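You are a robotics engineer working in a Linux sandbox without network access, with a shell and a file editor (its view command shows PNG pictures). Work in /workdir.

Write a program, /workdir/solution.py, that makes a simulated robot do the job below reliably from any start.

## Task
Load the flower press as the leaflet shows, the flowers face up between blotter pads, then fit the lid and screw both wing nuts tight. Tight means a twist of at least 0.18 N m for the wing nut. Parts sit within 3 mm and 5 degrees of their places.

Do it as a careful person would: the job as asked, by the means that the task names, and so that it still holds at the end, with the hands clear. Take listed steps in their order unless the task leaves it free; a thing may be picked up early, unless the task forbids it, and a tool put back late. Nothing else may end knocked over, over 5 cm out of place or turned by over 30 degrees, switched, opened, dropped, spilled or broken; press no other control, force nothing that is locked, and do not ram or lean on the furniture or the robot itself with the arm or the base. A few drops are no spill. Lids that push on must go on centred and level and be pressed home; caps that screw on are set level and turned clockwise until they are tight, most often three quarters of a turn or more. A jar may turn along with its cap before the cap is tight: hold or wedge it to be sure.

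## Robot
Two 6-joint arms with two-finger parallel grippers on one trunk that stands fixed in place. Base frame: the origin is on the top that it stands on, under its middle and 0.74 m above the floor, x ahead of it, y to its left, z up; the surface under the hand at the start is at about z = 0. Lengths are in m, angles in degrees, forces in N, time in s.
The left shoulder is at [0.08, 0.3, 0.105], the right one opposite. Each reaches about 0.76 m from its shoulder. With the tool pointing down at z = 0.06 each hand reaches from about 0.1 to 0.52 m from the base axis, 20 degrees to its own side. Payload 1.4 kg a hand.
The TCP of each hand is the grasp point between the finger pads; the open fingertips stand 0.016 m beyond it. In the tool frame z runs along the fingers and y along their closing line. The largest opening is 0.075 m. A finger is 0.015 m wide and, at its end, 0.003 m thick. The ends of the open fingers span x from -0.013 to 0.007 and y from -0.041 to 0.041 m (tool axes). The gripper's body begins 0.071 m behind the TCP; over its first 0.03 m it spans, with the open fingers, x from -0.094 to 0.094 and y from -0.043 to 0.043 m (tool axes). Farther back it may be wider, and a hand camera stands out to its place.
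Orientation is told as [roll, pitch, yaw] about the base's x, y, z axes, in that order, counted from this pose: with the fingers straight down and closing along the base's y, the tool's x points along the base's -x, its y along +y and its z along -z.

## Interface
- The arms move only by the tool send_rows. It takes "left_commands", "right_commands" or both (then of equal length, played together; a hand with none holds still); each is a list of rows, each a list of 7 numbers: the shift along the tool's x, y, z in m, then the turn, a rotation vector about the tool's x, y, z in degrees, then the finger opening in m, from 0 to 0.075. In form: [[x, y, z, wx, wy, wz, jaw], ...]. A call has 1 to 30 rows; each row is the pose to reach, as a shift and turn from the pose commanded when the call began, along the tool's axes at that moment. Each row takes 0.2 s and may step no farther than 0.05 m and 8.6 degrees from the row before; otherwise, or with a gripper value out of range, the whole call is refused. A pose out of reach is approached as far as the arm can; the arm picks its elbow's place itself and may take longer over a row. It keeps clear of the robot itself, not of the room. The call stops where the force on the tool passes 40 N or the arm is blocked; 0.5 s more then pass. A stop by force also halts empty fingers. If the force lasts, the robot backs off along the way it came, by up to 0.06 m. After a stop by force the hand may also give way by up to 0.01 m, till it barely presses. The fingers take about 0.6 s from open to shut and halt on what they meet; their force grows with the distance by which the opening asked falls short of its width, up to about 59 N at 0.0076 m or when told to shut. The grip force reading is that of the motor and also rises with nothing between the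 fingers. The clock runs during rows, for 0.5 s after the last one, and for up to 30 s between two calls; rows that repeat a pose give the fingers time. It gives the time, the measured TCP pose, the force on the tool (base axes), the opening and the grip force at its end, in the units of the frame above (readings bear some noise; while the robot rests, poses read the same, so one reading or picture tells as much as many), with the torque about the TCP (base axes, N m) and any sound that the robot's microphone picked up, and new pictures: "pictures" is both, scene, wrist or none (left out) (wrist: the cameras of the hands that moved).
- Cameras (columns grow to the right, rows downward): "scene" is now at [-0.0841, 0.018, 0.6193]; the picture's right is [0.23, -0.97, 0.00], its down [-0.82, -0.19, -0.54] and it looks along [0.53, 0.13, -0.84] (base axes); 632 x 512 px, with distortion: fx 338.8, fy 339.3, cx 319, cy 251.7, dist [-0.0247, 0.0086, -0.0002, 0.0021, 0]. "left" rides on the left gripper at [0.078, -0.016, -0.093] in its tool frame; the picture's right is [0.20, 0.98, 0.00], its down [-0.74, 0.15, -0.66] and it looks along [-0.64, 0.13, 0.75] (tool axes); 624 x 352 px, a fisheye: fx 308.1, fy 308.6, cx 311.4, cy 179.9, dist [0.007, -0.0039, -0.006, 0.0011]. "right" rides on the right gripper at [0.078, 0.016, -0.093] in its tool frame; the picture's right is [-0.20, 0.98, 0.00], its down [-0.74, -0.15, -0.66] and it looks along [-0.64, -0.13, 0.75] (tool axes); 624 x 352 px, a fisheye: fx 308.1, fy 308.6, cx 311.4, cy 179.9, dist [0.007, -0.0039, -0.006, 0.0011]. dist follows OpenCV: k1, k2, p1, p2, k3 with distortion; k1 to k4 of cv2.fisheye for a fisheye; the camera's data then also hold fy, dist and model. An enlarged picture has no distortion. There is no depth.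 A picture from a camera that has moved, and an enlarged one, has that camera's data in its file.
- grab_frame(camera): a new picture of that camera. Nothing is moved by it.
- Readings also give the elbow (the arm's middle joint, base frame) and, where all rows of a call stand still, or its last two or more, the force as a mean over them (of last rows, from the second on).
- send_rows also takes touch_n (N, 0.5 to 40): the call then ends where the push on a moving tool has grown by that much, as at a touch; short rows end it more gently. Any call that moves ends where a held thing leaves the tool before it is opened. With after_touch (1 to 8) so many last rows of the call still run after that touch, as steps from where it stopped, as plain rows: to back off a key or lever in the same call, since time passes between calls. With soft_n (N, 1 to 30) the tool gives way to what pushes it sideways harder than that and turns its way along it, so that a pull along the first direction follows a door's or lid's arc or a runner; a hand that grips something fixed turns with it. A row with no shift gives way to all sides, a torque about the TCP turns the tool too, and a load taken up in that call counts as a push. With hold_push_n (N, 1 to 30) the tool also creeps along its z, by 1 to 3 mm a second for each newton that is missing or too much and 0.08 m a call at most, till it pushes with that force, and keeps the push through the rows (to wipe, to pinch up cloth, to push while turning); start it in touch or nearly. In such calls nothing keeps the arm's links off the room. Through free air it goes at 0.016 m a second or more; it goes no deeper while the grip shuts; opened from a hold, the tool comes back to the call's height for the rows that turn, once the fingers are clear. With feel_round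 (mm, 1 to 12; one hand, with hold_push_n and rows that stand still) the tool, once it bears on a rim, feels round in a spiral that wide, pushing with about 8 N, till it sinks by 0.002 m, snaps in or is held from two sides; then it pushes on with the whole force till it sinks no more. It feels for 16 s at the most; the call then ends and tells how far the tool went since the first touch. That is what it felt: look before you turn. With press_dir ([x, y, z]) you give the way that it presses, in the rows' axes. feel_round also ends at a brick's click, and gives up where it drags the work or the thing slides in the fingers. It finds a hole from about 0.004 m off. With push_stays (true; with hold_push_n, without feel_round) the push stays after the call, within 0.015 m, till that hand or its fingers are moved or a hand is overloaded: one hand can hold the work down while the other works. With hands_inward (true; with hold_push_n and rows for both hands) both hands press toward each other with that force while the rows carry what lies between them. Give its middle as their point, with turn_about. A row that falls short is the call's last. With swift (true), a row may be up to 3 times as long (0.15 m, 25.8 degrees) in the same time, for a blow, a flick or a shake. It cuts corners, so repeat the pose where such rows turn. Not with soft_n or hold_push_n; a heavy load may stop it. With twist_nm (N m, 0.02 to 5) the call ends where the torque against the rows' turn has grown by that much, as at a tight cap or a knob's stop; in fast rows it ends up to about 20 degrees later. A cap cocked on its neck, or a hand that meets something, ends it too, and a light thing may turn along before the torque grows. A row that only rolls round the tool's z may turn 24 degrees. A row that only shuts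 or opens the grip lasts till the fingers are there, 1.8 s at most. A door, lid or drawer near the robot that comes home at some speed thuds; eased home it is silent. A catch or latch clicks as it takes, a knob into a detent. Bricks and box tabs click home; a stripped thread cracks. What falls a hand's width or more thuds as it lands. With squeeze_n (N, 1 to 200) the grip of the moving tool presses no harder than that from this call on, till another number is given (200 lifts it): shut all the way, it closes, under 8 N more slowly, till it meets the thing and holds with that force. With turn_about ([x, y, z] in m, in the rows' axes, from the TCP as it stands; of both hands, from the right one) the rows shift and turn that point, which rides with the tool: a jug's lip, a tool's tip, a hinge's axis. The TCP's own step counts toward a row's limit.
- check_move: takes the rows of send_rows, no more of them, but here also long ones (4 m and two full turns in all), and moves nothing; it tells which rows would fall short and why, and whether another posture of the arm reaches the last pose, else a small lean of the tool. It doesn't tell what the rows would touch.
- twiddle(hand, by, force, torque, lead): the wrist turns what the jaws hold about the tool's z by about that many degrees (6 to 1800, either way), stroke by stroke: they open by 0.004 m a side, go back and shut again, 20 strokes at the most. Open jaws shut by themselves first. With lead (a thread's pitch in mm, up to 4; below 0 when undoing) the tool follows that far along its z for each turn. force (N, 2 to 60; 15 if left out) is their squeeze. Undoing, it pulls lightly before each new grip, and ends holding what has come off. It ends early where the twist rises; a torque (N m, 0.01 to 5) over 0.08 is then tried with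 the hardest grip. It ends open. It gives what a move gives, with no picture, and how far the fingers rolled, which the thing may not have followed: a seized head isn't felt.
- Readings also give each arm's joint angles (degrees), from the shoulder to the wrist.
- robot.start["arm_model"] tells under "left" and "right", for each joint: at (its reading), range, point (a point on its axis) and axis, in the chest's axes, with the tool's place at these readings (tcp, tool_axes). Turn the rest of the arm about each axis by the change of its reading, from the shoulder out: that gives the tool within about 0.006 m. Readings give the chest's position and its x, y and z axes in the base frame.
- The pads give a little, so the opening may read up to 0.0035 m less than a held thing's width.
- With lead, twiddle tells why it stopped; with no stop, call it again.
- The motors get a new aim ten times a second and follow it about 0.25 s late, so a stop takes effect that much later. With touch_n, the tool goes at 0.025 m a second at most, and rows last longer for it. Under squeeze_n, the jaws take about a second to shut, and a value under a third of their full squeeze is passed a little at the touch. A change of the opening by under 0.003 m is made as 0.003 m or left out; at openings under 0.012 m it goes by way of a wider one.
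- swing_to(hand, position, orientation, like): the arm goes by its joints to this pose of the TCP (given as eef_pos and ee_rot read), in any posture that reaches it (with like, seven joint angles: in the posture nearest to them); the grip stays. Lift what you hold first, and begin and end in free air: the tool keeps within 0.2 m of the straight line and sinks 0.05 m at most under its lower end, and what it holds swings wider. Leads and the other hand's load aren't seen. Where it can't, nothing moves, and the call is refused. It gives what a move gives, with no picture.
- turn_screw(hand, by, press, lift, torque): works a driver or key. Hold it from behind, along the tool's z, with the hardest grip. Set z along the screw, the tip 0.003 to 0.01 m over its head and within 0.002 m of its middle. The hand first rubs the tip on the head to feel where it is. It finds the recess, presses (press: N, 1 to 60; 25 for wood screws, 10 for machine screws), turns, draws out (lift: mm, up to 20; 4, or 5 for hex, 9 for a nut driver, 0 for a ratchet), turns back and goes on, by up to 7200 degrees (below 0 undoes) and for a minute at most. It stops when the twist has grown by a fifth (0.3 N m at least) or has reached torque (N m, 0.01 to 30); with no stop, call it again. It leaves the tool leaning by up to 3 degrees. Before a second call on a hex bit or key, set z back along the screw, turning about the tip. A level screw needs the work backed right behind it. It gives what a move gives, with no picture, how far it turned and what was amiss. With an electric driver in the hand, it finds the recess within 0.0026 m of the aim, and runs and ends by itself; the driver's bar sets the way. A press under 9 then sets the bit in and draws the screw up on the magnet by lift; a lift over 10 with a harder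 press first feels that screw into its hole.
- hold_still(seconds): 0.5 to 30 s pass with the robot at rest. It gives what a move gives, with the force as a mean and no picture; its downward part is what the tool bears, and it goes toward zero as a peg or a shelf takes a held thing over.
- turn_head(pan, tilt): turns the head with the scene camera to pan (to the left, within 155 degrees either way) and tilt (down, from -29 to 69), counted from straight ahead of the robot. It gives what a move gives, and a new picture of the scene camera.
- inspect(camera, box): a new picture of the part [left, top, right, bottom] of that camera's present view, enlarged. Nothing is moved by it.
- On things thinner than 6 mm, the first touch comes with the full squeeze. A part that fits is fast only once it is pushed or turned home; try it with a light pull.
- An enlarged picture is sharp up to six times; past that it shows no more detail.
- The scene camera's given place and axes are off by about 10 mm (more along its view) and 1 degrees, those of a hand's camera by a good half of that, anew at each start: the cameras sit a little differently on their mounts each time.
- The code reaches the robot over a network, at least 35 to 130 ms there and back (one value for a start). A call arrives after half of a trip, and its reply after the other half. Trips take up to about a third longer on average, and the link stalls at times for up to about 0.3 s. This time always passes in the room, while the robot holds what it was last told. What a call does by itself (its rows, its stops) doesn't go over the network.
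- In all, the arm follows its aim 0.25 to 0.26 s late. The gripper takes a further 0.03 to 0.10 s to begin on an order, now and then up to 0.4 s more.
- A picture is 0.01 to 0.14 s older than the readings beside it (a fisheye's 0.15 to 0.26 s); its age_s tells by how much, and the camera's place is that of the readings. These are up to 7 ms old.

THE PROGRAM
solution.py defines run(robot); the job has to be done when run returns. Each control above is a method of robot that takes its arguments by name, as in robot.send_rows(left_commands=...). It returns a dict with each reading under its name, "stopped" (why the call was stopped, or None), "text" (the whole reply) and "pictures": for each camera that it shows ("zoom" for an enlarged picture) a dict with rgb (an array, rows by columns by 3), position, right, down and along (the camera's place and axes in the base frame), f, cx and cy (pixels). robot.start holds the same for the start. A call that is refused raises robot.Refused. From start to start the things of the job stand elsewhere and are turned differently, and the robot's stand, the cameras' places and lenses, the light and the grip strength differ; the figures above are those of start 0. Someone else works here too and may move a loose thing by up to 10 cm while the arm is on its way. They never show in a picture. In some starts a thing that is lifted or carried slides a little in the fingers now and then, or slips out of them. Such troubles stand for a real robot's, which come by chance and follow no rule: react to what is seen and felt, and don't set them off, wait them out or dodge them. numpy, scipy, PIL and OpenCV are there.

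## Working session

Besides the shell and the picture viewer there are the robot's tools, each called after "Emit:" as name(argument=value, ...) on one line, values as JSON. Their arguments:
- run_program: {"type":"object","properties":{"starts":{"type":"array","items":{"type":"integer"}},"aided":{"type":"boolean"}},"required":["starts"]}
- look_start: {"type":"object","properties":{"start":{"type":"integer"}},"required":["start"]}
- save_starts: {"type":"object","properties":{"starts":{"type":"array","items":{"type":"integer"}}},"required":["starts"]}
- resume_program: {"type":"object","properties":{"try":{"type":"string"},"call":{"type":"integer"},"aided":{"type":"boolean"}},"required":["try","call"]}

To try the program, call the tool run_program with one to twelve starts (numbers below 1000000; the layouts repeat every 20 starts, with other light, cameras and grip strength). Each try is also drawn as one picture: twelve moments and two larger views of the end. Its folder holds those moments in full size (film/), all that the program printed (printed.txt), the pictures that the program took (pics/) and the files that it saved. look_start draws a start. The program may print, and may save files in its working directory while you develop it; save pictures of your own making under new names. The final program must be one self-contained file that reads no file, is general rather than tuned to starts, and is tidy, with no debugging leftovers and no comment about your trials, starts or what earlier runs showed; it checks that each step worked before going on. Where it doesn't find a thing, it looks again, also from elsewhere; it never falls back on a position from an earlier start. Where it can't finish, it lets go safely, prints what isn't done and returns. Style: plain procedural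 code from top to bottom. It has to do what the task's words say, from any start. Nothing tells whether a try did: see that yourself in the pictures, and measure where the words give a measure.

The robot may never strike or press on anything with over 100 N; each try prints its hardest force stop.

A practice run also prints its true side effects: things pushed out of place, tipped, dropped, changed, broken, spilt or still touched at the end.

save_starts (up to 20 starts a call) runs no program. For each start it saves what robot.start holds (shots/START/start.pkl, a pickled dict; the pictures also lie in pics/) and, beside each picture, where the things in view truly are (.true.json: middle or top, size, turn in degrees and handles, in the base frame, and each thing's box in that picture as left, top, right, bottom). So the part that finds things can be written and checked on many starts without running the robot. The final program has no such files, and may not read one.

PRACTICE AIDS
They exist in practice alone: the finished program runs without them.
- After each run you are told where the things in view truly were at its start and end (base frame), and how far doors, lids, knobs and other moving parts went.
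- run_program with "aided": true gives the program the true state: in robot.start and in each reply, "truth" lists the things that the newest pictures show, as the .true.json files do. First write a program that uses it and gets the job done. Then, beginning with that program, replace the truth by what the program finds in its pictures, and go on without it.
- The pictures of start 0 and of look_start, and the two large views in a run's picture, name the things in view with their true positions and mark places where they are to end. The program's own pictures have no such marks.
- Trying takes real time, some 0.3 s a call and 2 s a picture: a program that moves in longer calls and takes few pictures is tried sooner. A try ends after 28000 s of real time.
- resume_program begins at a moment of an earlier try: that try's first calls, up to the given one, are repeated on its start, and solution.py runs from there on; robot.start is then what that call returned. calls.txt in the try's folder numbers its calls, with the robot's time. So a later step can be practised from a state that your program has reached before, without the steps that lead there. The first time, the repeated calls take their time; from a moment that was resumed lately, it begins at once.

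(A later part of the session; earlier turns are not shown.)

```bash
cd /workdir && cat src/30_cam.py src/40_edges.py src/45_small.py
```

```text
# ---------------------------------------------------------------- pictures

def camera_pose(picture):
    return pose(squared([picture["right"], picture["down"], picture["along"]]), picture["position"])


def project(view, points):
    """The pixels at which points of the base frame show."""
    lens = view.lens
    x, y, z = np.moveaxis((np.asarray(points, float) - view.T[:3, 3]) @ view.T[:3, :3], -1, 0)
    if lens.get("model") == "fisheye":
        radius = np.hypot(x, y) + 1e-12
        angle = np.minimum(np.arctan2(radius, z), 1.5)
        scale = angle * np.polyval([*lens["dist"][::-1], 1], angle ** 2) / radius
        u, v = x * scale, y * scale
    else:
        u, v = x / np.maximum(z, 1e-3), y / np.maximum(z, 1e-3)
        if "dist" in lens:
            k1, k2, p1, p2, k3 = lens["dist"]
            r2 = np.minimum(u * u + v * v, 4)
            scale = 1 + r2 * (k1 + r2 * (k2 + r2 * k3))
            u, v = (u * scale + 2 * p1 * u * v + p2 * (r2 + 2 * u * u),
                    v * scale + p1 * (r2 + 2 * v * v) + 2 * p2 * u * v)
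    return np.stack([lens["cx"] + lens["f"] * u, lens["cy"] + lens.get("fy", lens["f"]) * v], -1).clip(-3e3, 3e3)


def sample(image, pixels, outside=0.0):
    grid = pixels.reshape(len(pixels), -1, 2).astype(np.float32)
    values = cv2.remap(image, grid[..., 0], grid[..., 1], cv2.INTER_LINEAR,
                       borderMode=cv2.BORDER_CONSTANT, borderValue=(outside,) * 4)
    return values.reshape(pixels.shape[:-1] + image.shape[2:])


def lens_of(picture):
    return {"size": np.shape(picture["rgb"])[:2], **{k: v for k, v in picture.items() if k != "rgb"}}


def make_view(picture, T, tint):
    """A picture with its camera's pose, and two hue maps that count from the board's colour."""
    rgb = np.asarray(picture["rgb"], np.float32) + 4
    log = np.log(rgb)
    tint = (0, 0) if tint is None else tint
    view = Bag(lens=lens_of(picture), T=T, rgb=rgb,
               red=log[..., 0] - log[..., 1] - np.float32(tint[0]),
               yellow=log[..., 1] - log[..., 2] - np.float32(tint[1]),
               light=rgb.mean(2), clear=np.ones(rgb.shape[:2], np.float32))
    view.clear[:3] = view.clear[-3:] = view.clear[:, :3] = view.clear[:, -3:] = 0
    return view


def hide(view, corners, margin=3):
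    """Marks the part of the picture that a convex body covers."""
    corners = np.asarray(corners)
    share = np.linspace(0, 1, 5)[:, None, None, None]
    points = (corners[:, None] * share + corners[None] * (1 - share)).reshape(-1, 3)
    hull = cv2.convexHull(project(view, points).round().astype(np.int32))
    view.clear = view.clear.copy()
    cv2.fillConvexPoly(view.clear, hull, 0)
    cv2.polylines(view.clear, [hull], True, 0, 2 * margin + 1)


def finger_parts(width):
    """Convex pieces of both fingers, in the tool's frame."""
    rings = np.array([(16, -5.2, 5.5, 0, 3.2), (-3, -20, 5.5, 0, 6), (-24, -34.5, 6.5, 1, 12),
                      (-47.5, -45.5, 7, 3, 22), (-77.5, -25, 9, 6, 29)]) / 1000
    return [np.array([(x, side * (width / 2 + y), z) for z, back, front, inner, outer in rings[k:k + 2]
                      for x in (back, front) for y in (inner, outer)]) for side in (-1, 1) for k in range(4)]


def hand_view(arm, points=None):
    """What the hand's camera sees now; enlarged round the points if there are any."""
    camera = tool(arm) @ arm.eye
    if points is not None:
        picture = job.robot.inspect(camera=arm.name, box=zoom_box(arm.lens, camera, points))["pictures"]["zoom"]
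    else:
        picture = (arm.reply.get("pictures") or job.robot.grab_frame(camera=arm.name)["pictures"])[arm.name]
    view = make_view(picture, camera, arm.tint)
    for part in finger_parts(arm.width):
        hide(view, apply(tool(arm), part), 2 + round(picture["f"] / 300) if arm.tips else 18)
    return view


def zoom_box(lens, camera, points):
    pixels = project(Bag(lens=lens, T=camera), points)
    height, width = lens["size"]
    low, high = pixels.min(0).clip(0, [width - 20, height - 20]), pixels.max(0).clip(20, [width, height])
    return [int(low[0]), int(low[1]), int(high[0]), int(high[1])]


def scene_view(points):
    """An enlarged picture from the scene camera that takes in these points."""
    camera = nudged(job.scene_given, job.scene_errors)
    picture = job.robot.inspect(camera="scene", box=zoom_box(job.scene_lens, camera, points))["pictures"]["zoom"]
    view = make_view(picture, camera, job.scene_tint)
    for arm in job.arms:
        T, places, _ = chain(arm, posture(arm))
        spine = [arm.points[0] * [1, 1, 0], *places[1:5], T[:3, 3] - 0.06 * T[:3, 2]]
        for a, b in zip(spine, spine[1:]):
            hide(view, np.vstack([box_corners(0.03, 0.03, -0.03, 0.03) + end for end in (a, b)]))
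        for part in finger_parts(arm.width) + [box_corners(0.1, 0.045, -0.11, -0.07)]:
            hide(view, apply(T, part))
    return view


def box_corners(half_x, half_y, low, high):
    return np.array([(x, y, z) for x in (-half_x, half_x) for y in (-half_y, half_y) for z in (low, high)])


def ground_grid(centre, half_x, half_y, z, cell):
    xs, ys = np.arange(-half_x, half_x + 1e-9, cell), np.arange(-half_y, half_y + 1e-9, cell)
    return np.stack(np.broadcast_arrays(centre[0] + xs[:, None], centre[1] + ys[None], z), -1)


def ramp(values, low, high):
    return np.clip((values - low) / (high - low), 0, 1).astype(np.float32)


def likeness(view, kind):
    """From 0 to 1, how much each pixel has the colour of this kind of thing."""
    red, yellow = (cv2.GaussianBlur(channel, (0, 0), 0.8) for channel in (view.red, view.yellow))
    if kind == "pad":
        return ramp(red + 0.5 * yellow, -0.09, -0.19) * ramp(yellow, -0.6, -0.45)
    if kind in ("base", "lid"):
        return ramp(red, 0.07, 0.15) * ramp(yellow, -0.15, -0.02) * ramp(yellow - red, 0.4, 0.2)
    if kind == "board":
        return ramp(np.abs(red), 0.08, 0.04) * ramp(np.abs(yellow), 0.14, 0.08)
    if kind == "green":
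        return ramp(red, -0.19, -0.3) * ramp(yellow, -0.2, -0.05)
    if kind == "brass":
        return ramp(yellow - 0.5 * red, 0.15, 0.35)
    rosy = ramp(red - 0.45 * yellow, 0.16, 0.3) * ramp(yellow, -0.12, -0.28)
    if kind == "purple":
        return rosy * ramp(red + 0.4 * yellow, 0.07, 0.01)
    if kind == "pink":
        return rosy * ramp(red + 0.4 * yellow, 0.01, 0.07)
    return ramp(yellow - red, 0.18, 0.42)


# ---------------------------------------------------------------- fitting known shapes to pictures

# An edge point holds: place, direction along the edge, direction across it, rounding and its look.
PALE_ENDS, DARK_LINE, RED_ENDS, LIGHT_ENDS = range(4)
SEARCH = (14, 10, 6, 4, 2.5, 2)
WIDE_SEARCH = (24, 16, 10, 6, 4, 2.5, 2)


def straight(a, b, across, look, step=0.005, rounding=0.0):
    a, b = np.array(a, float), np.array(b, float)
    count = max(2, round(np.linalg.norm(b - a) / step))
    return np.array([[*a + (b - a) * (k + 0.5) / count, *unit(b - a), *across, rounding, look]
                     for k in range(count)])


def oval(centre, rx, ry, count, look, inward=False, yaw=0.0):
    angle = (np.arange(count) + 0.5) * 2 * np.pi / count
    cos, sin, zero = np.cos(angle), np.sin(angle), np.zeros(count)
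    R = spin(yaw * UP).T
    return np.c_[np.c_[rx * cos, ry * sin, zero] @ R + centre, unit(np.c_[-rx * sin, ry * cos, zero]) @ R,
                 unit(np.c_[ry * cos, rx * sin, zero]) @ R * (-1 if inward else 1), zero, zero + look]


def placed(T, edges):
    R = T[:3, :3].T
    return np.c_[apply(T, edges[:, :3]), edges[:, 3:6] @ R, edges[:, 6:9] @ R, edges[:, 9:]]


def slab_edges(kind, camera, bolts_from=0.0, holes=True):
    """The edges of a slab, from the middle of its top, as a camera at this place sees them."""
    length, width, thick = SLAB[kind]
    inset, bevel = (0.0002, 0.0) if kind == "pad" else (0.0016, 0.0015)
    parts = []
    for out, far, along, half in (((1, 0, 0), length, (0, 1, 0), width), ((0, 1, 0), width, (1, 0, 0), length)):
        for sign in (-1, 1):
            out_, along_ = sign * np.array(out, float), (half - 0.005) * np.array(along, float)
            near = kind != "pad" and camera @ out_ > far
            middle = (far - inset) * out_ - (thick - bevel if near else bevel) * UP
            parts.append(straight(middle - along_, middle + along_, out_, PALE_ENDS if kind == "pad" else RED_ENDS,
                                  0.006 if half > 0.05 else 0.003, bevel))
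    if kind == "pad":
        parts += [oval((k * SPOT_PITCH, 0, 0), SPOT_R, SPOT_R, 28, DARK_LINE) for k in (-1, 0, 1)]
    if kind != "base" and holes:
        parts += [oval((k * BOLT_X, 0, -0.7 * bevel), HOLE_R, HOLE_R, 10, LIGHT_ENDS, True) for k in (-1, 1)]
    if kind == "lid":
        for x, size in ((-0.04, 0.008), (0.0, 0.012), (0.04, 0.008)):
            for yaw in np.arange(8) * 45 * DEG:
                centre = (x + size * np.cos(yaw), size * np.sin(yaw), 0)
                parts.append(oval(centre, 0.5 * size, 0.24 * size, 4, LIGHT_ENDS, True, yaw))
    if kind == "base":
        for x in (-BOLT_X, BOLT_X):
            across = unit(np.cross(UP, camera - (x, 0, 0)))
            top = BOLT_TOP - RESTING_TOP["base"] - 0.002
            parts += [straight((x, 0, min(bolts_from + 0.003, top - 0.005)), (x, 0, top), side * across,
                               RED_ENDS, 0.005, -0.9 * BOLT_R) for side in (-1, 1)]
    return np.vstack(parts)


def outline_points(view, edges):
    """Where edges lie as seen from the camera: a rounded edge shows at its silhouette."""
    side = unit(np.cross(edges[:, 3:6], edges[:, :3] - view.T[:3, 3]))
    side *= np.sign((side * edges[:, 6:9]).sum(1))[:, None]
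    return edges[:, :3] + edges[:, 9:10] * side, side


def find_edges(view, edges, search):
    """For each edge point, the pixel nearby at which the picture shows such an edge."""
    points, side = outline_points(view, edges)
    pixel = project(view, points)
    along = unit(project(view, points + 1e-4 * edges[:, 3:6]) - pixel)
    normal = along[:, ::-1] * [-1, 1]
    normal *= np.sign(((project(view, points + 1e-4 * side) - pixel) * normal).sum(1))[:, None]
    offsets = np.arange(-search - 4, search + 4.1, 0.5)
    grid = (pixel[:, None, None] + offsets[None, :, None, None] * normal[:, None, None]
            + np.array([-1.2, 0, 1.2])[None, None, :, None] * along[:, None, None])
    look = edges[:, 10].astype(int)
    profile = np.choose(look[:, None], [sample(channel, grid, 1.0).mean(2)
                                        for channel in (view.rgb[..., 2], view.light, view.red, view.light)])
    brightness = np.where(look[:, None] == RED_ENDS, 1.0, gaussian_filter1d(profile, 4, axis=1))
    response = np.where(look[:, None] == DARK_LINE, gaussian_filter1d(profile, 2.0, axis=1, order=2, truncate=6),
                        -gaussian_filter1d(profile, 2.0, axis=1, order=1))
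    strength = response / brightness / np.array([0.015, 0.002, 0.008, 0.015])[look][:, None]
    peak = (response > np.roll(response, 1, 1)) & (response >= np.roll(response, -1, 1)) & (np.abs(offsets) <= search)
    score = np.where(peak & (strength > 1), np.minimum(strength, 3 + 0.1 * strength), 0)
    score *= np.exp(-0.5 * (offsets / search) ** 2)
    rows, best = np.arange(len(edges)), score.argmax(1).clip(1, len(offsets) - 2)
    before, top, after = (response[rows, best + k] for k in (-1, 0, 1))
    shift = offsets[best] + 0.25 * np.clip((before - after) / np.minimum(before - 2 * top + after, -1e-9), -1, 1)
    found = pixel + shift[:, None] * normal
    visible = sample(view.clear, pixel[:, None])[:, 0] > 0.99
    usable = visible & (score[rows, best] > 0) & (sample(view.clear, found[:, None])[:, 0] > 0.99)
    return points, found, normal, usable, visible


def fit_shape(view, T, edges, spread, searches):
    """Fits a shape's pose to the picture. Spread is how far the first guess may be off, as a twist."""
    guess, prior = T, np.diag(1 / np.asarray(spread, float) ** 2)
    for search in searches:
        points, found, normal, usable, visible = find_edges(view, placed(T, edges), search)
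        if usable.sum() < 12:
            return Bag(T=guess, share=0.0, count=0, information=prior * 0)
        local = apply(inverse(T), points[usable])
        found, normal, scale = found[usable], normal[usable], max(0.5, search / 4)
        for _ in range(4):
            points = apply(T, local)
            pixel = project(view, points)
            miss = ((found - pixel) * normal).sum(1)
            slope = np.stack([((project(view, points + 1e-5 * axis) - pixel) * normal).sum(1) / 1e-5
                              for axis in np.eye(3)], 1)
            J = np.c_[slope, np.cross(points - T[:3, 3], slope)]
            weight = 1 / (1 + (miss / scale) ** 2) / (2 * scale) ** 2
            information = J.T @ (weight[:, None] * J)
            T = nudged(T, np.linalg.solve(information + prior, J.T @ (weight * miss) + prior @ gap(guess, T)))
    count = int((np.abs(miss) < 1.0).sum())
    return Bag(T=T, share=count / visible.sum(), count=count, information=information)


def fit_slab(view, kind, T, spread, searches=SEARCH, **options):
    edges = slab_edges(kind, apply(inverse(T), view.T[:3, 3]), **options)
    return fit_shape(view, T, edges, spread, searches)


def slab_candidates(view, kind, centre, half_x, half_y, z, count, yaws=np.arange(0, 180, 4) * DEG):
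    """The poses at which a slab's colour and size fit the picture best."""
    cell = 0.003
    length, width, thick = SLAB[kind]
    grid = ground_grid(centre, half_x + 0.12, half_y + 0.12, z - (0 if kind == "pad" else thick / 2), cell)
    pixels = project(view, grid)
    evidence = (2 * sample(likeness(view, kind), pixels) - 1) * sample(view.clear, pixels)
    offsets = ground_grid((0, 0), 0.126, 0.126, 0, cell)
    scores = []
    for yaw in yaws:
        local = np.abs(offsets @ spin(yaw * UP))
        beyond = np.maximum(local[..., 0] - length, local[..., 1] - width - (0 if kind == "pad" else 0.004))
        inside, rim, ring = beyond < 0, (beyond < 0) & (beyond > -0.01), (beyond > 0) & (beyond < 0.01)
        kernel = 0.25 * inside / inside.sum() + 0.25 * rim / rim.sum() - 0.5 * ring / ring.sum()
        scores.append(cv2.filter2D(evidence, -1, kernel.astype(np.float32), borderType=cv2.BORDER_CONSTANT))
    best, turn = np.max(scores, 0), np.argmax(scores, 0)
    best[(np.abs(grid[..., :2] - centre[:2]) > (half_x, half_y)).any(-1)] = -1
    poses = []
    while len(poses) < count and best.max() > 0.15:
        at = np.unravel_index(best.argmax(), best.shape)
        poses.append(level(*grid[at][:2], z, yaws[turn[at]]))
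        best[np.linalg.norm(grid - grid[at], axis=-1) < 0.045] = -1
    return poses


# ---------------------------------------------------------------- flowers and nuts in pictures

def ring(radius, z, count=48):
    angle = np.arange(count) * 2 * np.pi / count
    return np.c_[radius * np.cos(angle), radius * np.sin(angle), np.full(count, z)]


def flower_cloud(rings=FLOWER_RINGS):
    """A flower's petals, or its upturned back, as a convex cloud of points from the middle of its underside."""
    return np.vstack([ring(radius, z) for radius, z in rings])


def nut_parts():
    """A nut's hub and wings as convex clouds of points, from the middle of its underside."""
    corners = np.array(WING)
    outline = np.vstack([np.linspace(a, b, 4, endpoint=False) for a, b in zip(corners, np.roll(corners, -1, 0))])
    wings = [np.array([(side * x, y, z) for x, z in outline for y in (-WING_HALF, WING_HALF)]) for side in (-1, 1)]
    return [np.vstack([ring(HUB_R, 0), ring(HUB_R, HUB_H)])] + wings


def signed_distance(mask):
    """Pixels from the mask's edge, below zero inside."""
    mask = mask.astype(np.uint8)
    inside, outside = (cv2.distanceTransform(m, cv2.DIST_L2, cv2.DIST_MASK_PRECISE) for m in (mask, 1 - mask))
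    return cv2.GaussianBlur(np.where(mask, 0.5 - inside, outside - 0.5).astype(np.float32), (0, 0), 1)


def grown(mask, pixels):
    """The mask grown by a round margin; shrunk if that is below zero."""
    if pixels < 0:
        return ~grown(~mask, -pixels)
    return cv2.distanceTransform((~mask).astype(np.uint8), cv2.DIST_L2, cv2.DIST_MASK_PRECISE) <= pixels


def pixels_per_mm(view, place):
    return 0.001 * view.lens["f"] / np.linalg.norm(place - view.T[:3, 3])


def covered(view, parts, T):
    """The pixels that a shape covers."""
    mask = np.zeros(view.clear.shape, np.uint8)
    for part in parts:
        hull = cv2.convexHull((project(view, apply(T, part)) * 16).astype(np.int32))
        cv2.fillConvexPoly(mask, hull, 1, shift=4)
    return mask > 0


def silhouette(view, parts, T):
    """The points of a shape that lie on its outline and are in plain view."""
    pixels = [project(view, apply(T, part)) for part in parts]
    hulls = [cv2.convexHull(p.astype(np.float32)) for p in pixels]
    points, pixels = np.vstack(parts), np.vstack(pixels)
    depth = np.max([[cv2.pointPolygonTest(hull, (float(u), float(v)), True) for u, v in pixels] for hull in hulls], 0)
    return points[(depth < 0.05) & (sample(view.clear, pixels[:, None])[:, 0] > 0.99)]


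def fit_outline(view, mask, parts, T, spread, anchor=None):
    """Fits a shape's pose to a mask; an anchor is a point of the shape and the pixel where it shows."""
    per_mm = pixels_per_mm(view, T[:3, 3])
    distance, spread, x = signed_distance(mask) / per_mm, np.asarray(spread, float), np.zeros(6)

    def beyond(x, points):
        pixels = project(view, apply(nudged(T, x * spread), points))
        return map_coordinates(distance, pixels.T[::-1], order=1, mode="nearest")

    def misses(x, points, scale):
        miss = beyond(x, points) / scale
        extra = [] if anchor is None else (project(view, apply(nudged(T, x * spread), anchor[0])) - anchor[1]) / per_mm
        return np.r_[0.7 * miss / (1 + miss ** 2) ** 0.4, 4 * np.array(extra), x]

    for scale in (2.0, 1.0, 0.5, 0.35):
        points = silhouette(view, parts, nudged(T, x * spread))
        if len(points) < 10:
            return Bag(T=T, cover=0.0, snug=0.0)
        x = least_squares(misses, x, args=(points, scale), method="lm", xtol=1e-3).x
    shape = covered(view, parts, nudged(T, x * spread)) & (view.clear > 0)
    return Bag(T=nudged(T, x * spread), cover=(shape & mask).sum() / max(1, shape.sum()),
               snug=np.mean(np.abs(beyond(x, points)) < 0.8))


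def patch_near(view, kind, place, radius, low, high):
    """The patch of a colour that lies in an upright cylinder, without threads and specks."""
    region = covered(view, [np.vstack([ring(radius, low), ring(radius, high)])], pose(p=place))
    mask = (likeness(view, kind) > 0.5) & region & (view.clear > 0)
    if kind in LAYERS:
        mask |= (likeness(view, "green") > 0.5) & region & (view.clear > 0)
    thread = 0.35 * pixels_per_mm(view, place)
    mask = grown(grown(mask, -thread), thread) & mask
    count, labels = cv2.connectedComponents(mask.astype(np.uint8))
    core = covered(view, [ring(0.55 * radius, (low + high) / 2)], pose(p=place))
    inner = np.bincount(labels[core & mask], minlength=count)
    return (inner > 0.1 * inner.max())[labels]


def filled(mask):
    """The mask without its holes."""
    contours = cv2.findContours(mask.astype(np.uint8), cv2.RETR_EXTERNAL, cv2.CHAIN_APPROX_SIMPLE)[0]
    return cv2.drawContours(np.zeros(mask.shape, np.uint8), contours, -1, 1, -1) > 0


def find_heart(view, colour, T, squash, mask):
    """The pixel at the middle of a flower's heart, a smooth disc of another hue; None if it does not show."""
    per_mm, middle = pixels_per_mm(view, T[:3, 3]), project(view, apply(T, HEART_Z * UP))
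    half = int(9 * per_mm)
    light = np.log(cv2.GaussianBlur(view.light, (0, 0), max(0.8, 0.2 * per_mm)))
    rough = np.minimum(np.hypot(*np.gradient(light)) * per_mm, 0.3)
    hue = view.red - 0.3 * view.yellow if colour == "yellow" else 0.3 * view.yellow

    def disc(scale):
        kernel = np.zeros((2 * half + 1,) * 2, np.uint8)
        outline = project(view, apply(T, ring(scale * HEART_R, HEART_Z) @ squash)) - middle + half
        return cv2.fillConvexPoly(kernel, (16 * outline).astype(np.int32), 1, shift=4).astype(np.float32)

    def mean(image, kernel):
        return cv2.filter2D(image * view.clear, -1, kernel) / (cv2.filter2D(view.clear, -1, kernel) + 1)

    inner, rim, outer = disc(0.8), disc(1.2) - disc(0.9), disc(1.5) - disc(1.05)
    score = mean(rough, rim) - 2 * mean(rough, inner) + mean(hue, disc(1.0)) - mean(hue, outer)
    score *= covered(view, [ring(0.011, HEART_Z)], T) & grown(mask, -4 * per_mm)
    shown = cv2.filter2D(view.clear, -1, disc(1.0) / disc(1.0).sum())
    row, column = np.unravel_index((score * (shown > 0.3)).argmax(), score.shape)
    return np.array([column, row], float) if score[row, column] > 0.07 and shown[row, column] > 0.85 else None


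def fit_flower(view, colour, T, spread, squash=np.eye(3)):
    """Fits a flower by the tips of its petals and by its heart, or by its green back if it lies face down."""
    per_mm = pixels_per_mm(view, T[:3, 3])
    mask = patch_near(view, colour, T[:3, 3], FLOWER_R + 0.008, -0.004, 0.009)
    if mask.sum() < 150 * per_mm ** 2:
        return Bag(T=T, cover=0.0, snug=0.0, face_down=False, anchored=False)
    back = filled(grown(grown(mask & (likeness(view, "green") > 0.5), -per_mm), per_mm))
    if back.sum() > 100 * per_mm ** 2:
        middle = ground_point(view, np.argwhere(back).mean(0)[::-1], T[2, 3] + FLOWER_H) - FLOWER_H * UP
        fit = fit_outline(view, back, [flower_cloud(BACK_RINGS) @ squash], pose(T[:3, :3], middle), spread)
        return Bag(**vars(fit), face_down=True, anchored=False)
    mask = filled(grown(grown(mask, 8 * per_mm), -8 * per_mm))
    heart = find_heart(view, colour, T, squash, mask)
    fit = fit_outline(view, mask, [flower_cloud() @ squash], T, spread, None if heart is None else (HEART_Z * UP, heart))
    return Bag(**vars(fit), face_down=False, anchored=heart is not None)


def guess_nut(view, mask, floors, tilts):
    """The pose, on one of these floors and with one of these tilts, in which a nut best fills the mask."""
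    parts, pixel, guesses = nut_parts(), np.argwhere(mask).mean(0)[::-1], []
    for tipped in tilts:
        for yaw in np.arange(0, 360 if tipped else 180, 10) * DEG:
            R = spin(yaw * UP) @ spin([tipped, 0, 0])
            middle, lowest = R @ (0.007 * UP), (np.vstack(parts) @ R.T)[:, 2].min()
            guesses += [pose(R, ground_point(view, pixel, z - lowest + middle[2]) - middle) for z in floors]
    return min(guesses, key=lambda T: (covered(view, parts, T) & (view.clear > 0) ^ mask).sum())


def fit_nut(view, T, spread, floors=None, tilts=(0,)):
    """Fits a wing nut near a pose. With floors given, only its rough place is taken as known."""
    mask = filled(patch_near(view, "brass", T[:3, 3], 0.026, -0.008, 0.02))
    if floors and mask.any():
        T = guess_nut(view, mask, floors, tilts)
    return fit_outline(view, mask, nut_parts(), T, spread)


def ground_point(view, pixel, z):
    """The point at this height that shows at a pixel of an enlarged picture."""
    lens = view.lens
    ray = view.T[:3, :3] @ ((pixel[0] - lens["cx"]) / lens["f"], (pixel[1] - lens["cy"]) / lens["f"], 1)
    return view.T[:3, 3] + ray * (z - view.T[2, 3]) / ray[2]


def spots(view, kind, centre, half, z, radius, least):
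    """Places where a round patch of a colour and size stands out, the plainest first."""
    cell = 0.002
    grid = ground_grid(centre, half[0] + 0.04, half[1] + 0.04, z, cell)
    pixels = project(view, grid)
    image = likeness(view, kind)
    if kind in LAYERS:
        image = np.maximum(image, filled(image > 0.5).astype(np.float32))
    evidence = sample(image * view.clear, pixels)
    if kind == "brass":
        evidence[grown(cv2.blur(evidence, (31, 31)) > 0.7, 22)] = 0
    reach_ = np.linalg.norm(ground_grid((0, 0), 0.036, 0.036, 0, cell), axis=-1)
    inside, around = reach_ < radius, (reach_ > radius + 0.005) & (reach_ < radius + 0.012)
    score = cv2.filter2D(evidence, -1, (inside / inside.sum() - 1.2 * around / around.sum()).astype(np.float32))
    score[(np.abs(grid[..., :2] - centre[:2]) > half).any(-1)] = 0
    places = []
    while score.max() > least:
        at = np.unravel_index(score.argmax(), score.shape)
        places.append(Bag(p=grid[at], score=float(score[at])))
        score[np.linalg.norm(grid - grid[at], axis=-1) < 0.03] = 0
    return places
```

```bash
cd /workdir && cat src/50_calib.py src/55_bench.py
```

```text
# ---------------------------------------------------------------- first survey and calibration

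LOOSE = (0.012, 0.012, 0.012, 5 * DEG, 5 * DEG, 5 * DEG)
BENCH, BENCH_HALF = np.array([0.35, 0.15, 0.0]), (0.27, 0.50)


def board_tint(view, points):
    """The commonest hue among the brighter of these points, which is the board's."""
    pixels = project(view, points.reshape(-1, 1, 3))
    smooth = [cv2.GaussianBlur(channel, (0, 0), 1.5) for channel in (view.red, view.yellow, view.light)]
    red, yellow, light, clear = (sample(channel, pixels)[:, 0] for channel in smooth + [view.clear])
    keep = (clear > 0.99) & (light >= np.median(light[clear > 0.99]))
    hues = np.c_[red, yellow][keep][::max(1, keep.sum() // 1500)]
    near = np.abs(hues[:, None] - hues[None]).max(-1) < 0.04
    return np.median(hues[near[near.sum(1).argmax()]], 0)


def find_slabs(look, kind, count, avoid=(), top=None, least=0.6):
    """Looks for slabs of a kind that lie on the bench, or at about the height top."""
    wide = look(box_corners(BENCH_HALF[0] + 0.05, BENCH_HALF[1] + 0.05, 0, 0.02) + BENCH)
    found = []

    def new(T):
        return not any(np.all(np.abs(apply(inverse(other), T[:3, 3])[:2]) < (0.08, 0.02))
                       for other in [*avoid, *(fit.T for fit in found)])

    for guess in slab_candidates(wide, kind, BENCH, *BENCH_HALF, top or RESTING_TOP[kind], count + 5):
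        if len(found) < count and new(guess) and guess[0, 3] < job.back[0]:
            view = look(apply(guess, box_corners(0.125, 0.06, -0.02, 0.08)))
            fit = fit_slab(view, kind, guess, LOOSE, WIDE_SEARCH)
            if fit.share > least and fit.count > 60 and new(fit.T):
                found.append(fit)
    return found


def first_survey():
    """Finds base, lid and pads; what the scene camera saw of them goes into the calibration."""
    job.scene_tint = None
    middle = ground_grid((0.33, 0.03), 0.15, 0.2, BOARD_TOP, 0.006)
    job.scene_tint = board_tint(scene_view(middle.reshape(-1, 3)), middle)
    job.marks, job.sightings, job.back = [], [], (0.55, 0.0)
    for kind, count in (("lid", 1), ("base", 1), ("pad", 4)):
        fits = find_slabs(scene_view, kind, count, [mark.T for mark in job.marks])
        if not fits:
            raise Trouble("the %s was not found" % kind)
        for fit in fits:
            job.marks.append(Bag(kind=kind, T=level(*fit.T[:2, 3], RESTING_TOP[kind], heading(fit.T))))
            add_sighting(None, job.scene_given, len(job.marks) - 1, fit)
    adjust()


def add_sighting(arm, camera, index, fit):
    noise = np.diag(np.array([3e-4] * 3 + [0.08 * DEG] * 3) ** 2)
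    covariance = np.linalg.inv(fit.information + np.eye(6)) + noise
    job.sightings.append(Bag(arm=arm, index=index, seen=inverse(camera) @ fit.T,
                             joints=arm and (arm.motor.copy(), arm.slack.copy()),
                             whiten=np.linalg.cholesky(np.linalg.inv(covariance)).T))


def eye(arm, motor, slack, errors):
    """Where a hand's camera would be with these errors."""
    T = chain(arm.model, links(arm, motor, slack, errors))[0]
    return stand(arm, errors) @ T @ nudged(arm.mount, errors[10:16])


def sight_fingertips(arm, views):
    """Finds the ends of the open fingers, which stay dark in all of the hand's pictures."""
    view = Bag(lens=arm.lens, T=arm.eye)
    light = np.max([v.light for v in views], 0)
    arm.tips = []
    for side in (-1, 1):
        end = np.array([FINGER_END[0], side * (OPEN / 2 + FINGER_END[1]), TIP])
        expected, ahead = project(view, [end, end + (0.001, 0, 0.001)])
        grid = expected + np.stack(np.meshgrid(np.arange(-35, 35, 0.25), np.arange(-35, 50, 0.25)), -1)
        patch = sample(light, grid)
        dark = patch < 0.65 * np.percentile(patch[-80:], 10) + 0.35 * np.percentile(patch[:140], 50)
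        labels = cv2.connectedComponents(dark.astype(np.uint8))[1]
        if dark[-1].any():
            finger = grid[labels == np.bincount(labels[-1][dark[-1]]).argmax()]
            outward = unit(ahead - expected)
            far = finger @ outward
            middle = finger[far > far.max() - 1.0].mean(0)
            arm.tips.append((end, middle + outward * (far.max() - middle @ outward)))


def adjust():
    """Finds the errors of arms and cameras, and the slabs' places, that best explain all sightings."""
    size, scene_spread = len(ERROR_MEAN), np.array([0.01] * 3 + [1 * DEG] * 3)

    def unpack(x):
        marks = [level(px, py, mark.T[2, 3], yaw) for mark, (px, py, yaw) in zip(job.marks, x[2 * size + 6:].reshape(-1, 3))]
        return {"left": x[:size], "right": x[size:2 * size]}, x[2 * size:2 * size + 6], marks

    def misses(x):
        errors, scene, marks = unpack(x)
        terms = [(e - ERROR_MEAN) / ERROR_SPREAD for e in errors.values()] + [scene / scene_spread]
        for arm in job.arms:
            camera = nudged(arm.mount, errors[arm.name][10:16])
            terms += [(project(Bag(lens=arm.lens, T=camera), end) - pixel) / 0.5 for end, pixel in arm.tips]
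        cameras = {}
        for s in job.sightings:
            key = s.arm and s.joints[0].tobytes()
            if key not in cameras:
                cameras[key] = eye(s.arm, *s.joints, errors[s.arm.name]) if s.arm else nudged(job.scene_given, scene)
            miss = s.whiten @ gap(cameras[key] @ s.seen, marks[s.index])
            terms.append(miss / (1 + miss @ miss / 16) ** 0.25)
        return np.concatenate(terms)

    start = np.r_[job.left.errors, job.right.errors, job.scene_errors,
                  np.ravel([(*mark.T[:2, 3], heading(mark.T)) for mark in job.marks])]
    result = least_squares(misses, start, method="lm", x_scale=0.01, ftol=1e-4)
    errors, job.scene_errors, marks = unpack(result.x)
    for arm in job.arms:
        set_errors(arm, errors[arm.name])
    for mark, T in zip(job.marks, marks):
        mark.T = T
    job.misfit = np.linalg.norm(result.fun[-6 * len(job.sightings):].reshape(-1, 6), axis=1)


def swing_view(view):
    """Turns a hand camera's assumed pose till the slabs' colours lie where the slabs are."""
    maps = {kind: cv2.GaussianBlur((2 * likeness(view, kind) - 1) * view.clear, (0, 0), 3) for kind in ("pad", "lid")}
    groups = []
    for mark in job.marks:
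        length, width, _ = SLAB[mark.kind]
        for grow, sign in ((-0.007, 1), (0.009, -1)):
            rim = ([(x * length, y * (width + grow), 0) for x in np.linspace(-0.9, 0.9, 7) for y in (-1, 1)]
                   + [(x * (length + grow), y * width, 0) for x in (-1, 1) for y in (-0.6, 0, 0.6)])
            groups.append((maps["pad" if mark.kind == "pad" else "lid"], apply(mark.T, rim) - view.T[:3, 3], sign))
    best = np.zeros(3)
    for step, count in ((1.5 * DEG, 6), (0.5 * DEG, 2)):
        ticks = np.arange(-count, count + 1) * step
        turns = best + np.stack(np.meshgrid(ticks, ticks, ticks), -1).reshape(-1, 3)
        spins = np.array([spin(turn) for turn in turns])
        score = sum(sign * sample(image, project(view, rays @ spins + view.T[:3, 3])).sum(1)
                    for image, rays, sign in groups)
        best = turns[(score - 100 * (turns ** 2).sum(1)).argmax()]
    view.T = nudged(view.T, np.r_[0, 0, 0, best])


def sight_marks(arm, views):
    """Adds what a hand's camera sees of the slabs to the sightings."""
    view = hand_view(arm)
    if arm.tint is None:
        base = next(mark.T for mark in job.marks if mark.kind == "base")
        arm.tint = board_tint(view, ground_grid(base[:2, 3] - (0.03, 0.12), 0.12, 0.16, BOARD_TOP, 0.005))
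        view = hand_view(arm)
    views.append(view)
    swing_view(view)
    count = 0
    for index, mark in enumerate(job.marks):
        if np.linalg.norm(mark.T[:3, 3] - view.T[:3, 3]) < 0.45:
            fit = fit_slab(view, mark.kind, mark.T, LOOSE)
            if fit.share > 0.75 and fit.count > 55:
                add_sighting(arm, view.T, index, fit)
                count += 1
    return count


def view_pose(arm, target, yaw, lean=0.0, roll=0.0, height=TRAVEL_Z, ahead=24 * DEG):
    """A pose at this height from which the hand's camera sees the target above the fingertips."""
    R = hand_axes(yaw, lean, roll)
    ray, offset = R @ (-np.sin(ahead), 0.1 * -np.sign(arm.mount[1, 3]), np.cos(ahead)), R @ arm.mount[:3, 3]
    return pose(R, target - ray * (target[2] - height - offset[2]) / ray[2] - offset)


def calibrate():
    """Shows each hand's camera the slabs from several postures."""
    base, lid = (next(mark.T[:3, 3] for mark in job.marks if mark.kind == kind) for kind in ("base", "lid"))
    pads = sorted((mark.T[:3, 3] for mark in job.marks if mark.kind == "pad"), key=lambda p: p[0])
    rack, kit = np.mean(pads, 0), (2 * base + lid) / 3
    plans = {"left": [(kit + (0, 0.05, 0), -60, 22, 0, 0.16), (rack, -85, 0, 0, 0.12), (rack, 0, 0, 0, 0.12),
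                      (rack, 80, 0, 0, 0.10), (pads[0], -60, 0, 0, 0.07), (pads[-1], -90, 0, 0, 0.07),
                      (rack, -90, 15, 0, 0.08), (rack, 70, 15, 10, 0.12), (pads[-1], -10, 20, 0, 0.10),
                      (base + (0, 0.05, 0), -90, 0, 0, 0.13), (base - (0, 0.04, 0), -90, 0, 0, 0.13),
                      (kit, -10, 0, 0, 0.13), (kit, 45, 0, 0, 0.13)],
             "right": [(kit, 55, 32, 0, 0.16), (kit, 90, 25, 0, 0.14), (kit, 30, 25, 0, 0.14),
                       (base, 70, 42, 0, 0.17), (base - (0, 0.05, 0), 100, 10, 0, 0.13),
                       (base - (0, 0.05, 0), 60, 12, -15, 0.13), (kit, 75, 38, 15, 0.13),
                       (base - (0, 0.03, 0), 120, 25, 0, 0.14), (base - (0, 0.03, 0), 0, 15, 25, 0.14)]}
    for arm in job.arms:
        good, views = 0, []
        for target, yaw, lean, roll, height in plans[arm.name]:
            goal = leaned(arm, view_pose(arm, target, yaw * DEG, lean * DEG, roll * DEG, height), 25 * DEG,
                          margin=5 * DEG)
            if goal is None:
                continue
            try:
                travel(arm, goal, 0.135 if good < 2 or arm is job.right else height, exact=True, pictures="wrist")
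            except Mishap:
                back_off(arm)
                continue
            if sight_marks(arm, views):
                good += 1
                if good in (1, 2, 4, 7):
                    adjust()
        if good < 4:
            raise Trouble("the %s arm could not be calibrated" % arm.name)
        sight_fingertips(arm, views)
        adjust()
        park(arm)


def set_up(robot):
    job.robot = robot
    job.arms = job.left, job.right = [make_arm(name, robot.start) for name in ("left", "right")]
    job.scene_given = camera_pose(robot.start["pictures"]["scene"])
    job.scene_lens = lens_of(robot.start["pictures"]["scene"])
    job.scene_errors, job.travel_z = np.zeros(6), TRAVEL_Z


# ---------------------------------------------------------------- what lies on the bench

def lookouts():
    """Ways to look at the bench, each more thorough than the last; they take points and give a view."""
    yield scene_view
    for arm in job.arms:
        park(arm)
    yield scene_view
    for arm, places in ((job.left, ((0.4, 0.1), (0.18, 0.05), (0.45, 0.35), (0.25, 0.45))),
                        (job.right, ((0.42, -0.1), (0.25, -0.1), (0.35, -0.3)))):
        for place in places:
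            goal = leaned(arm, view_pose(arm, np.r_[place, 0], azimuth(arm, place), 10 * DEG, height=0.15), 30 * DEG)
            if goal is not None:
                travel(arm, goal, exact=True, jaw=OPEN)
                yield lambda points: hand_view(arm, points)
        park(arm)


def survey(look):
    """Brings the lists of loose flowers and nuts up to date wherever the bench can be seen."""
    centre, half = np.array([0.33, 0.06, 0.0]), (0.28, 0.42)
    view = look(box_corners(*half, 0, 0.02) + centre)
    hide(view, apply(job.press, box_corners(0.1, 0.028, 0, job.stack + FLOWER_H * bool(job.layer))))
    for side in job.nuts_on:
        hide(view, apply(job.press, box_corners(0.02, 0.02, job.stack, job.stack + 0.03) + (side * BOLT_X, 0, 0)))
    seen = []
    for kind, count in job.wanted.items():
        found = (spots(view, "brass", centre, half, 0.015, 0.009, 0.25) if kind == "nut"
                 else spots(view, kind, centre, half, 0.013, 0.017, 0.35))
        found = [spot for spot in found if spot.p[0] < job.back[0] + 0.04 and failures_at(spot.p) < 6
                 and all(apart(spot.p, thing.p) > 0.026 for thing in seen if kind == "nut")]
        seen += [Bag(kind=kind, **vars(spot)) for spot in found[:count]]
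    hidden = [thing for thing in job.things if all(apart(thing.p, other.p) > 0.03 for other in seen)
              and sample(view.clear, project(view, ring(0.025, 0, 8) + thing.p)[:, None]).min() < 0.5]
    job.things = seen + hidden
    keep("survey", view, things=job.things)


def failures_at(place, arm=None):
    return sum(apart(place, other) < 0.02 and arm in (None, name) for other, name in job.failures)


def find_thing(kind):
    """The loose flower of this colour, or the nut, that is easiest to take."""
    def doubt(thing):
        return failures_at(thing.p) + 10 * max(0, (0.35 if kind == "nut" else 0.62) - thing.score)

    best = None
    for patience, look in enumerate(lookouts()):
        survey(look)
        best = min((thing for thing in job.things if thing.kind == kind), default=None,
                   key=lambda thing: apart(thing.p, job.left.points[0]) + 0.2 * doubt(thing))
        if best is not None and doubt(best) <= 3 * patience:
            return best
    if best is None:
        raise Trouble("no %s was found" % (kind if kind == "nut" else kind + " flower"))
    return best


def map_board():
    """Notes the places that lie well within the spread of the kit, and so on its board."""
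    places = [thing.p[:2] for thing in job.things if thing.score > 0.6] + [mark.T[:2, 3] for mark in job.marks]
    places += [T[:2, 3] for T in job.slabs["pad"]]
    hull = cv2.convexHull(np.array(places, np.float32))
    grid = ground_grid(np.mean(places, 0), 0.3, 0.3, BOARD_TOP, 0.005).reshape(-1, 3)
    job.board = grid[[cv2.pointPolygonTest(hull, (float(x), float(y)), True) > 0.022 for x, y, _ in grid]]


def slab_points(kind, z):
    length, width, _ = SLAB[kind]
    return np.array([(x, y, z) for x in np.linspace(-length, length, 19) for y in np.linspace(-width, width, 7)])


def bolt_points():
    return apply(job.press, [(x, 0, z) for x in (-BOLT_X, BOLT_X) for z in np.linspace(0, BOLT_TOP - RESTING_TOP["base"], 13)])


def obstacles(ignore=None):
    """Points all over what stands on the bench."""
    points = [bolt_points(), apply(job.press, np.vstack([slab_points("base", 0), slab_points("pad", job.stack)]))]
    points += [apply(T, slab_points(kind, 0)) for kind, poses in job.slabs.items() for T in poses]
    points += [apply(job.press, ring(0.017, BOLT_TOP - 0.005, 16) + (side * BOLT_X, 0, 0)) for side in job.nuts_on]
    for thing in job.things + job.layer:
        if thing is not ignore:
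            radius, z = (0.016, 0.008) if thing.kind == "nut" else (FLOWER_R, 0.004)
            points += [ring(radius, z, 16) + thing.p, ring(radius / 2, z, 6) + thing.p]
    return np.vstack(points)


def hand_gap(T, jaw, points):
    """How near a hand comes to these points; what lies between the open fingers counts as clear."""
    x, y, z = apply(inverse(T), points[points[:, 2] > apply(T, HAND_CORNERS)[:, 2].min() - 0.002]).T
    up, aside = TIP - z, np.abs(y)
    body = np.max([np.abs(x) - 0.1, aside - 0.045, z + 0.071], 0)
    roots = np.max([np.abs(x + 0.05) - 0.045, aside - jaw / 2 - 0.03, z + 0.055], 0)
    fingers = np.max([-up, x - 0.007, -0.8 * (x + 0.005 + 0.7 * up), 0.012 - aside, aside - jaw / 2 - 0.003 - 0.27 * up], 0)
    return np.min([body, roots, fingers], initial=1.0)


def leaflet_gap(arm, T, jaw):
    """How near a hand and its wrist come to the leaflet, which leans away behind the kit."""
    wrist = apply(T, WRIST)
    motor = wrist - 0.016 * UP + 0.11 * unit((wrist - arm.points[0]) * [1, 1, 0])
    corners = [(x, side * (jaw / 2 + 0.03), -0.055) for x in (-0.094, 0.0) for side in (-1, 1)] + [(0.1, 0, -0.075)]
    x, y, z = np.vstack([apply(T, corners), motor]).T
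    return np.maximum(0.82 * (job.back[0] + 0.7 * z - x), job.back[1] - y).min()


def crowding(arm, T, jaw, points):
    """A cost that grows as a hand in this pose gets close to other things."""
    near, leaflet = hand_gap(T, jaw, points), leaflet_gap(arm, T, jaw)
    return sum(slope * max(0, room - gap_) for gap_, room, slope in
               ((near, 0.008, 100), (near, 0.002, 500), (leaflet, 0.018, 150), (leaflet, 0.006, 500)))


def free_place():
    """A clear place on the board that both hands reach well."""
    room = cKDTree(obstacles()[:, :2]).query(job.board[:, :2])[0]
    far = np.max([np.linalg.norm(job.board[:, :2] - arm.points[0][:2], axis=1) for arm in job.arms], 0)
    press = np.linalg.norm(np.maximum(np.abs(apply(inverse(job.press), job.board))[:, :2] - SLAB["base"][:2], 0), axis=1)
    cost = (0.1 * far + np.maximum(0, far - 0.42) + 8 * np.maximum(0, 0.04 - room) + 2 * np.maximum(0, 0.07 - press)
            + 0.02 * np.array([failures_at(place) for place in job.board]))
    return job.board[cost.argmin()]


def hand_over(place, tip_z, yaw, lean=0.0):
    """The tool's pose with the lowest corners of its fingertips at a height, round a place."""
    R = hand_axes(yaw, lean)
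    grip = np.r_[place[:2], tip_z + 0.003 + 0.005 * np.sin(abs(lean))]
    return pose(R, grip - R @ (0, 0, TIP - 0.003))


def first_in_reach(arm, options, margin=6 * DEG):
    """The cheapest of these grips that the arm can take and lift from; or None."""
    return next((grip for grip in sorted(options, key=lambda grip: grip.cost)
                 if all(reach(arm, raised(grip.T, dz), margin) is not None for dz in (0.035, 0))), None)


def easiest_grip(arm, place, tip_z, jaw, leans, ignore=None, dislike=lambda yaw: 0.0):
    """The best pose for a hand round a place, with its cost; or None."""
    points, way, options = obstacles(ignore), azimuth(arm, place), []
    for turn in np.arange(-120, 121, 5) * DEG:
        for lean in leans:
            T = hand_over(place, tip_z, way + turn, lean)
            cost = 0.1 * abs(turn) + 2 * lean + 0.8 * (lean > 0 or arm is job.right) + dislike(way + turn)
            options.append(Bag(T=T, arm=arm, cost=cost + crowding(arm, T, jaw, points)))
    return first_in_reach(arm, options)


def carry(arm, goal):
    """Takes a small thing to a pose by the lowest way that leads clear of the press and its bolts."""
    here, points, bolts = tool(arm), obstacles(), bolt_points()
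    z = max(here[2, 3] + 0.02, goal[2, 3], 0.062)
    side = np.sign(apply(inverse(job.press), arm.points[0])[1])
    corner, gate, middle = apply(job.press, [(0.17, 0.09 * side, 0), (-0.005, 0.075 * side, 0), (-0.005, 0, 0)])
    for via in ([], [middle], [gate, middle], [corner, gate, middle], [middle, gate]):
        way = [raised(here, z - here[2, 3])] + [pose(goal[:3, :3], np.r_[p[:2], z]) for p in [*via, goal[:3, 3]]]
        poses = [nudged(a, gap(b, a) * share) for a, b in zip(way, way[1:]) for share in np.linspace(0, 1, 25)]
        if (all(hand_gap(T, arm.width, points) > 0.006 and leaflet_gap(arm, T, arm.width) > 0.006
                and min(apart(apply(T, (0, 0, TIP)), bolt) for bolt in bolts[::13]) > 0.027 for T in poses)
                and all(reach(arm, T) is not None for T in way)):
            dbg("low way", len(via))
            return move(arm, way + [goal], step=0.025, exact=True)
    travel(arm, goal, step=0.025, exact=True)


def lean_of(T):
    return np.arcsin(T[:3, 2] @ (np.cos(facing(T)), np.sin(facing(T)), 0))


def put_aside(arm, dislike=lambda yaw: 0.0):
    """Sets down on a clear place whatever small thing a hand still holds, and lifts the hand clear."""
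    if arm.jaw == 0 and arm.width > 0.008:
        grip = easiest_grip(arm, free_place(), BOARD_TOP + 0.003, FLOWER_JAW, [lean_of(tool(arm))], dislike=dislike)
        try:
            if grip is not None:
                travel(arm, above(arm, grip.T, 0.018), step=0.025, exact=True)
                approach(arm, grip.T, 0.002)
        except Mishap:
            pass
    back_off(arm)


def tip_over(arm, lean, extent):
    """Swings the hand to a far lean, low over a clear part of the board, and lets its load fall over.

    Extent is how far the load reaches below the fingertips.
    """
    points, bolts, options = obstacles(), bolt_points()[::13], []
    room, board = cKDTree(points[:, :2]), cKDTree(job.board[:, :2])
    height = max(0.005 - (HAND_CORNERS @ hand_axes(0, lean).T)[:, 2].min(), extent + 0.002 + TIP * np.cos(lean))
    for place in job.board[::7]:
        for yaw in np.arange(0, 360, 15) * DEG:
            T = pose(hand_axes(yaw, lean), place + height * UP)
            landing, body, wrist = apply(T, [(0, 0, 0), (0, 0, -0.11), WRIST])
            cost = 100 * max(0, 0.055 - room.query(landing[:2])[0]) + 10 * board.query(body[:2])[0] + failures_at(place)
            if cost < 4 and 0.16 < apart(wrist, arm.points[0]) < 0.45 and min(apart(wrist, bolt) for bolt in bolts) > 0.11:
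                options.append(Bag(T=T, cost=cost + crowding(arm, T, FLOWER_JAW, points)))
    for option in sorted(options, key=lambda option: option.cost):
        high = raised(option.T, job.travel_z - option.T[2, 3])
        upright = leaned(arm, pose(hand_axes(facing(high)), high[:3, 3]), 20 * DEG)
        if option.cost < 5 and upright is not None and all(reach(arm, T, 5 * DEG) is not None for T in (option.T, high)):
            dbg("tip over at", option.T[:3, 3], "yaw %.0f cost %.1f" % (facing(high) / DEG, option.cost))
            travel(arm, upright, step=0.025)
            move(arm, [high, raised(option.T, 0.02)], 0.02)
            move(arm, [raised(tool(arm), option.T[2, 3] - tool(arm)[2, 3])], 0.005)
            dbg("release", mm(gap(option.T, tool(arm))), arm.width, arm.reply[arm.name + "_contact_force"])
            set_jaw(arm, FLOWER_JAW)
            return move(arm, [high, upright], 0.02)
    raise Mishap("there is no room to turn it over")


def back_off(arm):
    """Opens the fingers a little and lifts the hand clear."""
    if arm.jaw < arm.width - 0.001 or arm.jaw == 0:
        set_jaw(arm, min(OPEN, arm.width + 0.016))
    way = way_up(arm, tool(arm), job.travel_z)
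    try:
        if way:
            move(arm, way, step=0.015)
    except Mishap:
        pass
    get_in_step(arm)


def attempts(count, what):
    """Counts the attempts at a step, and gives the step up after the last."""
    yield from range(count)
    raise Trouble(what)
```

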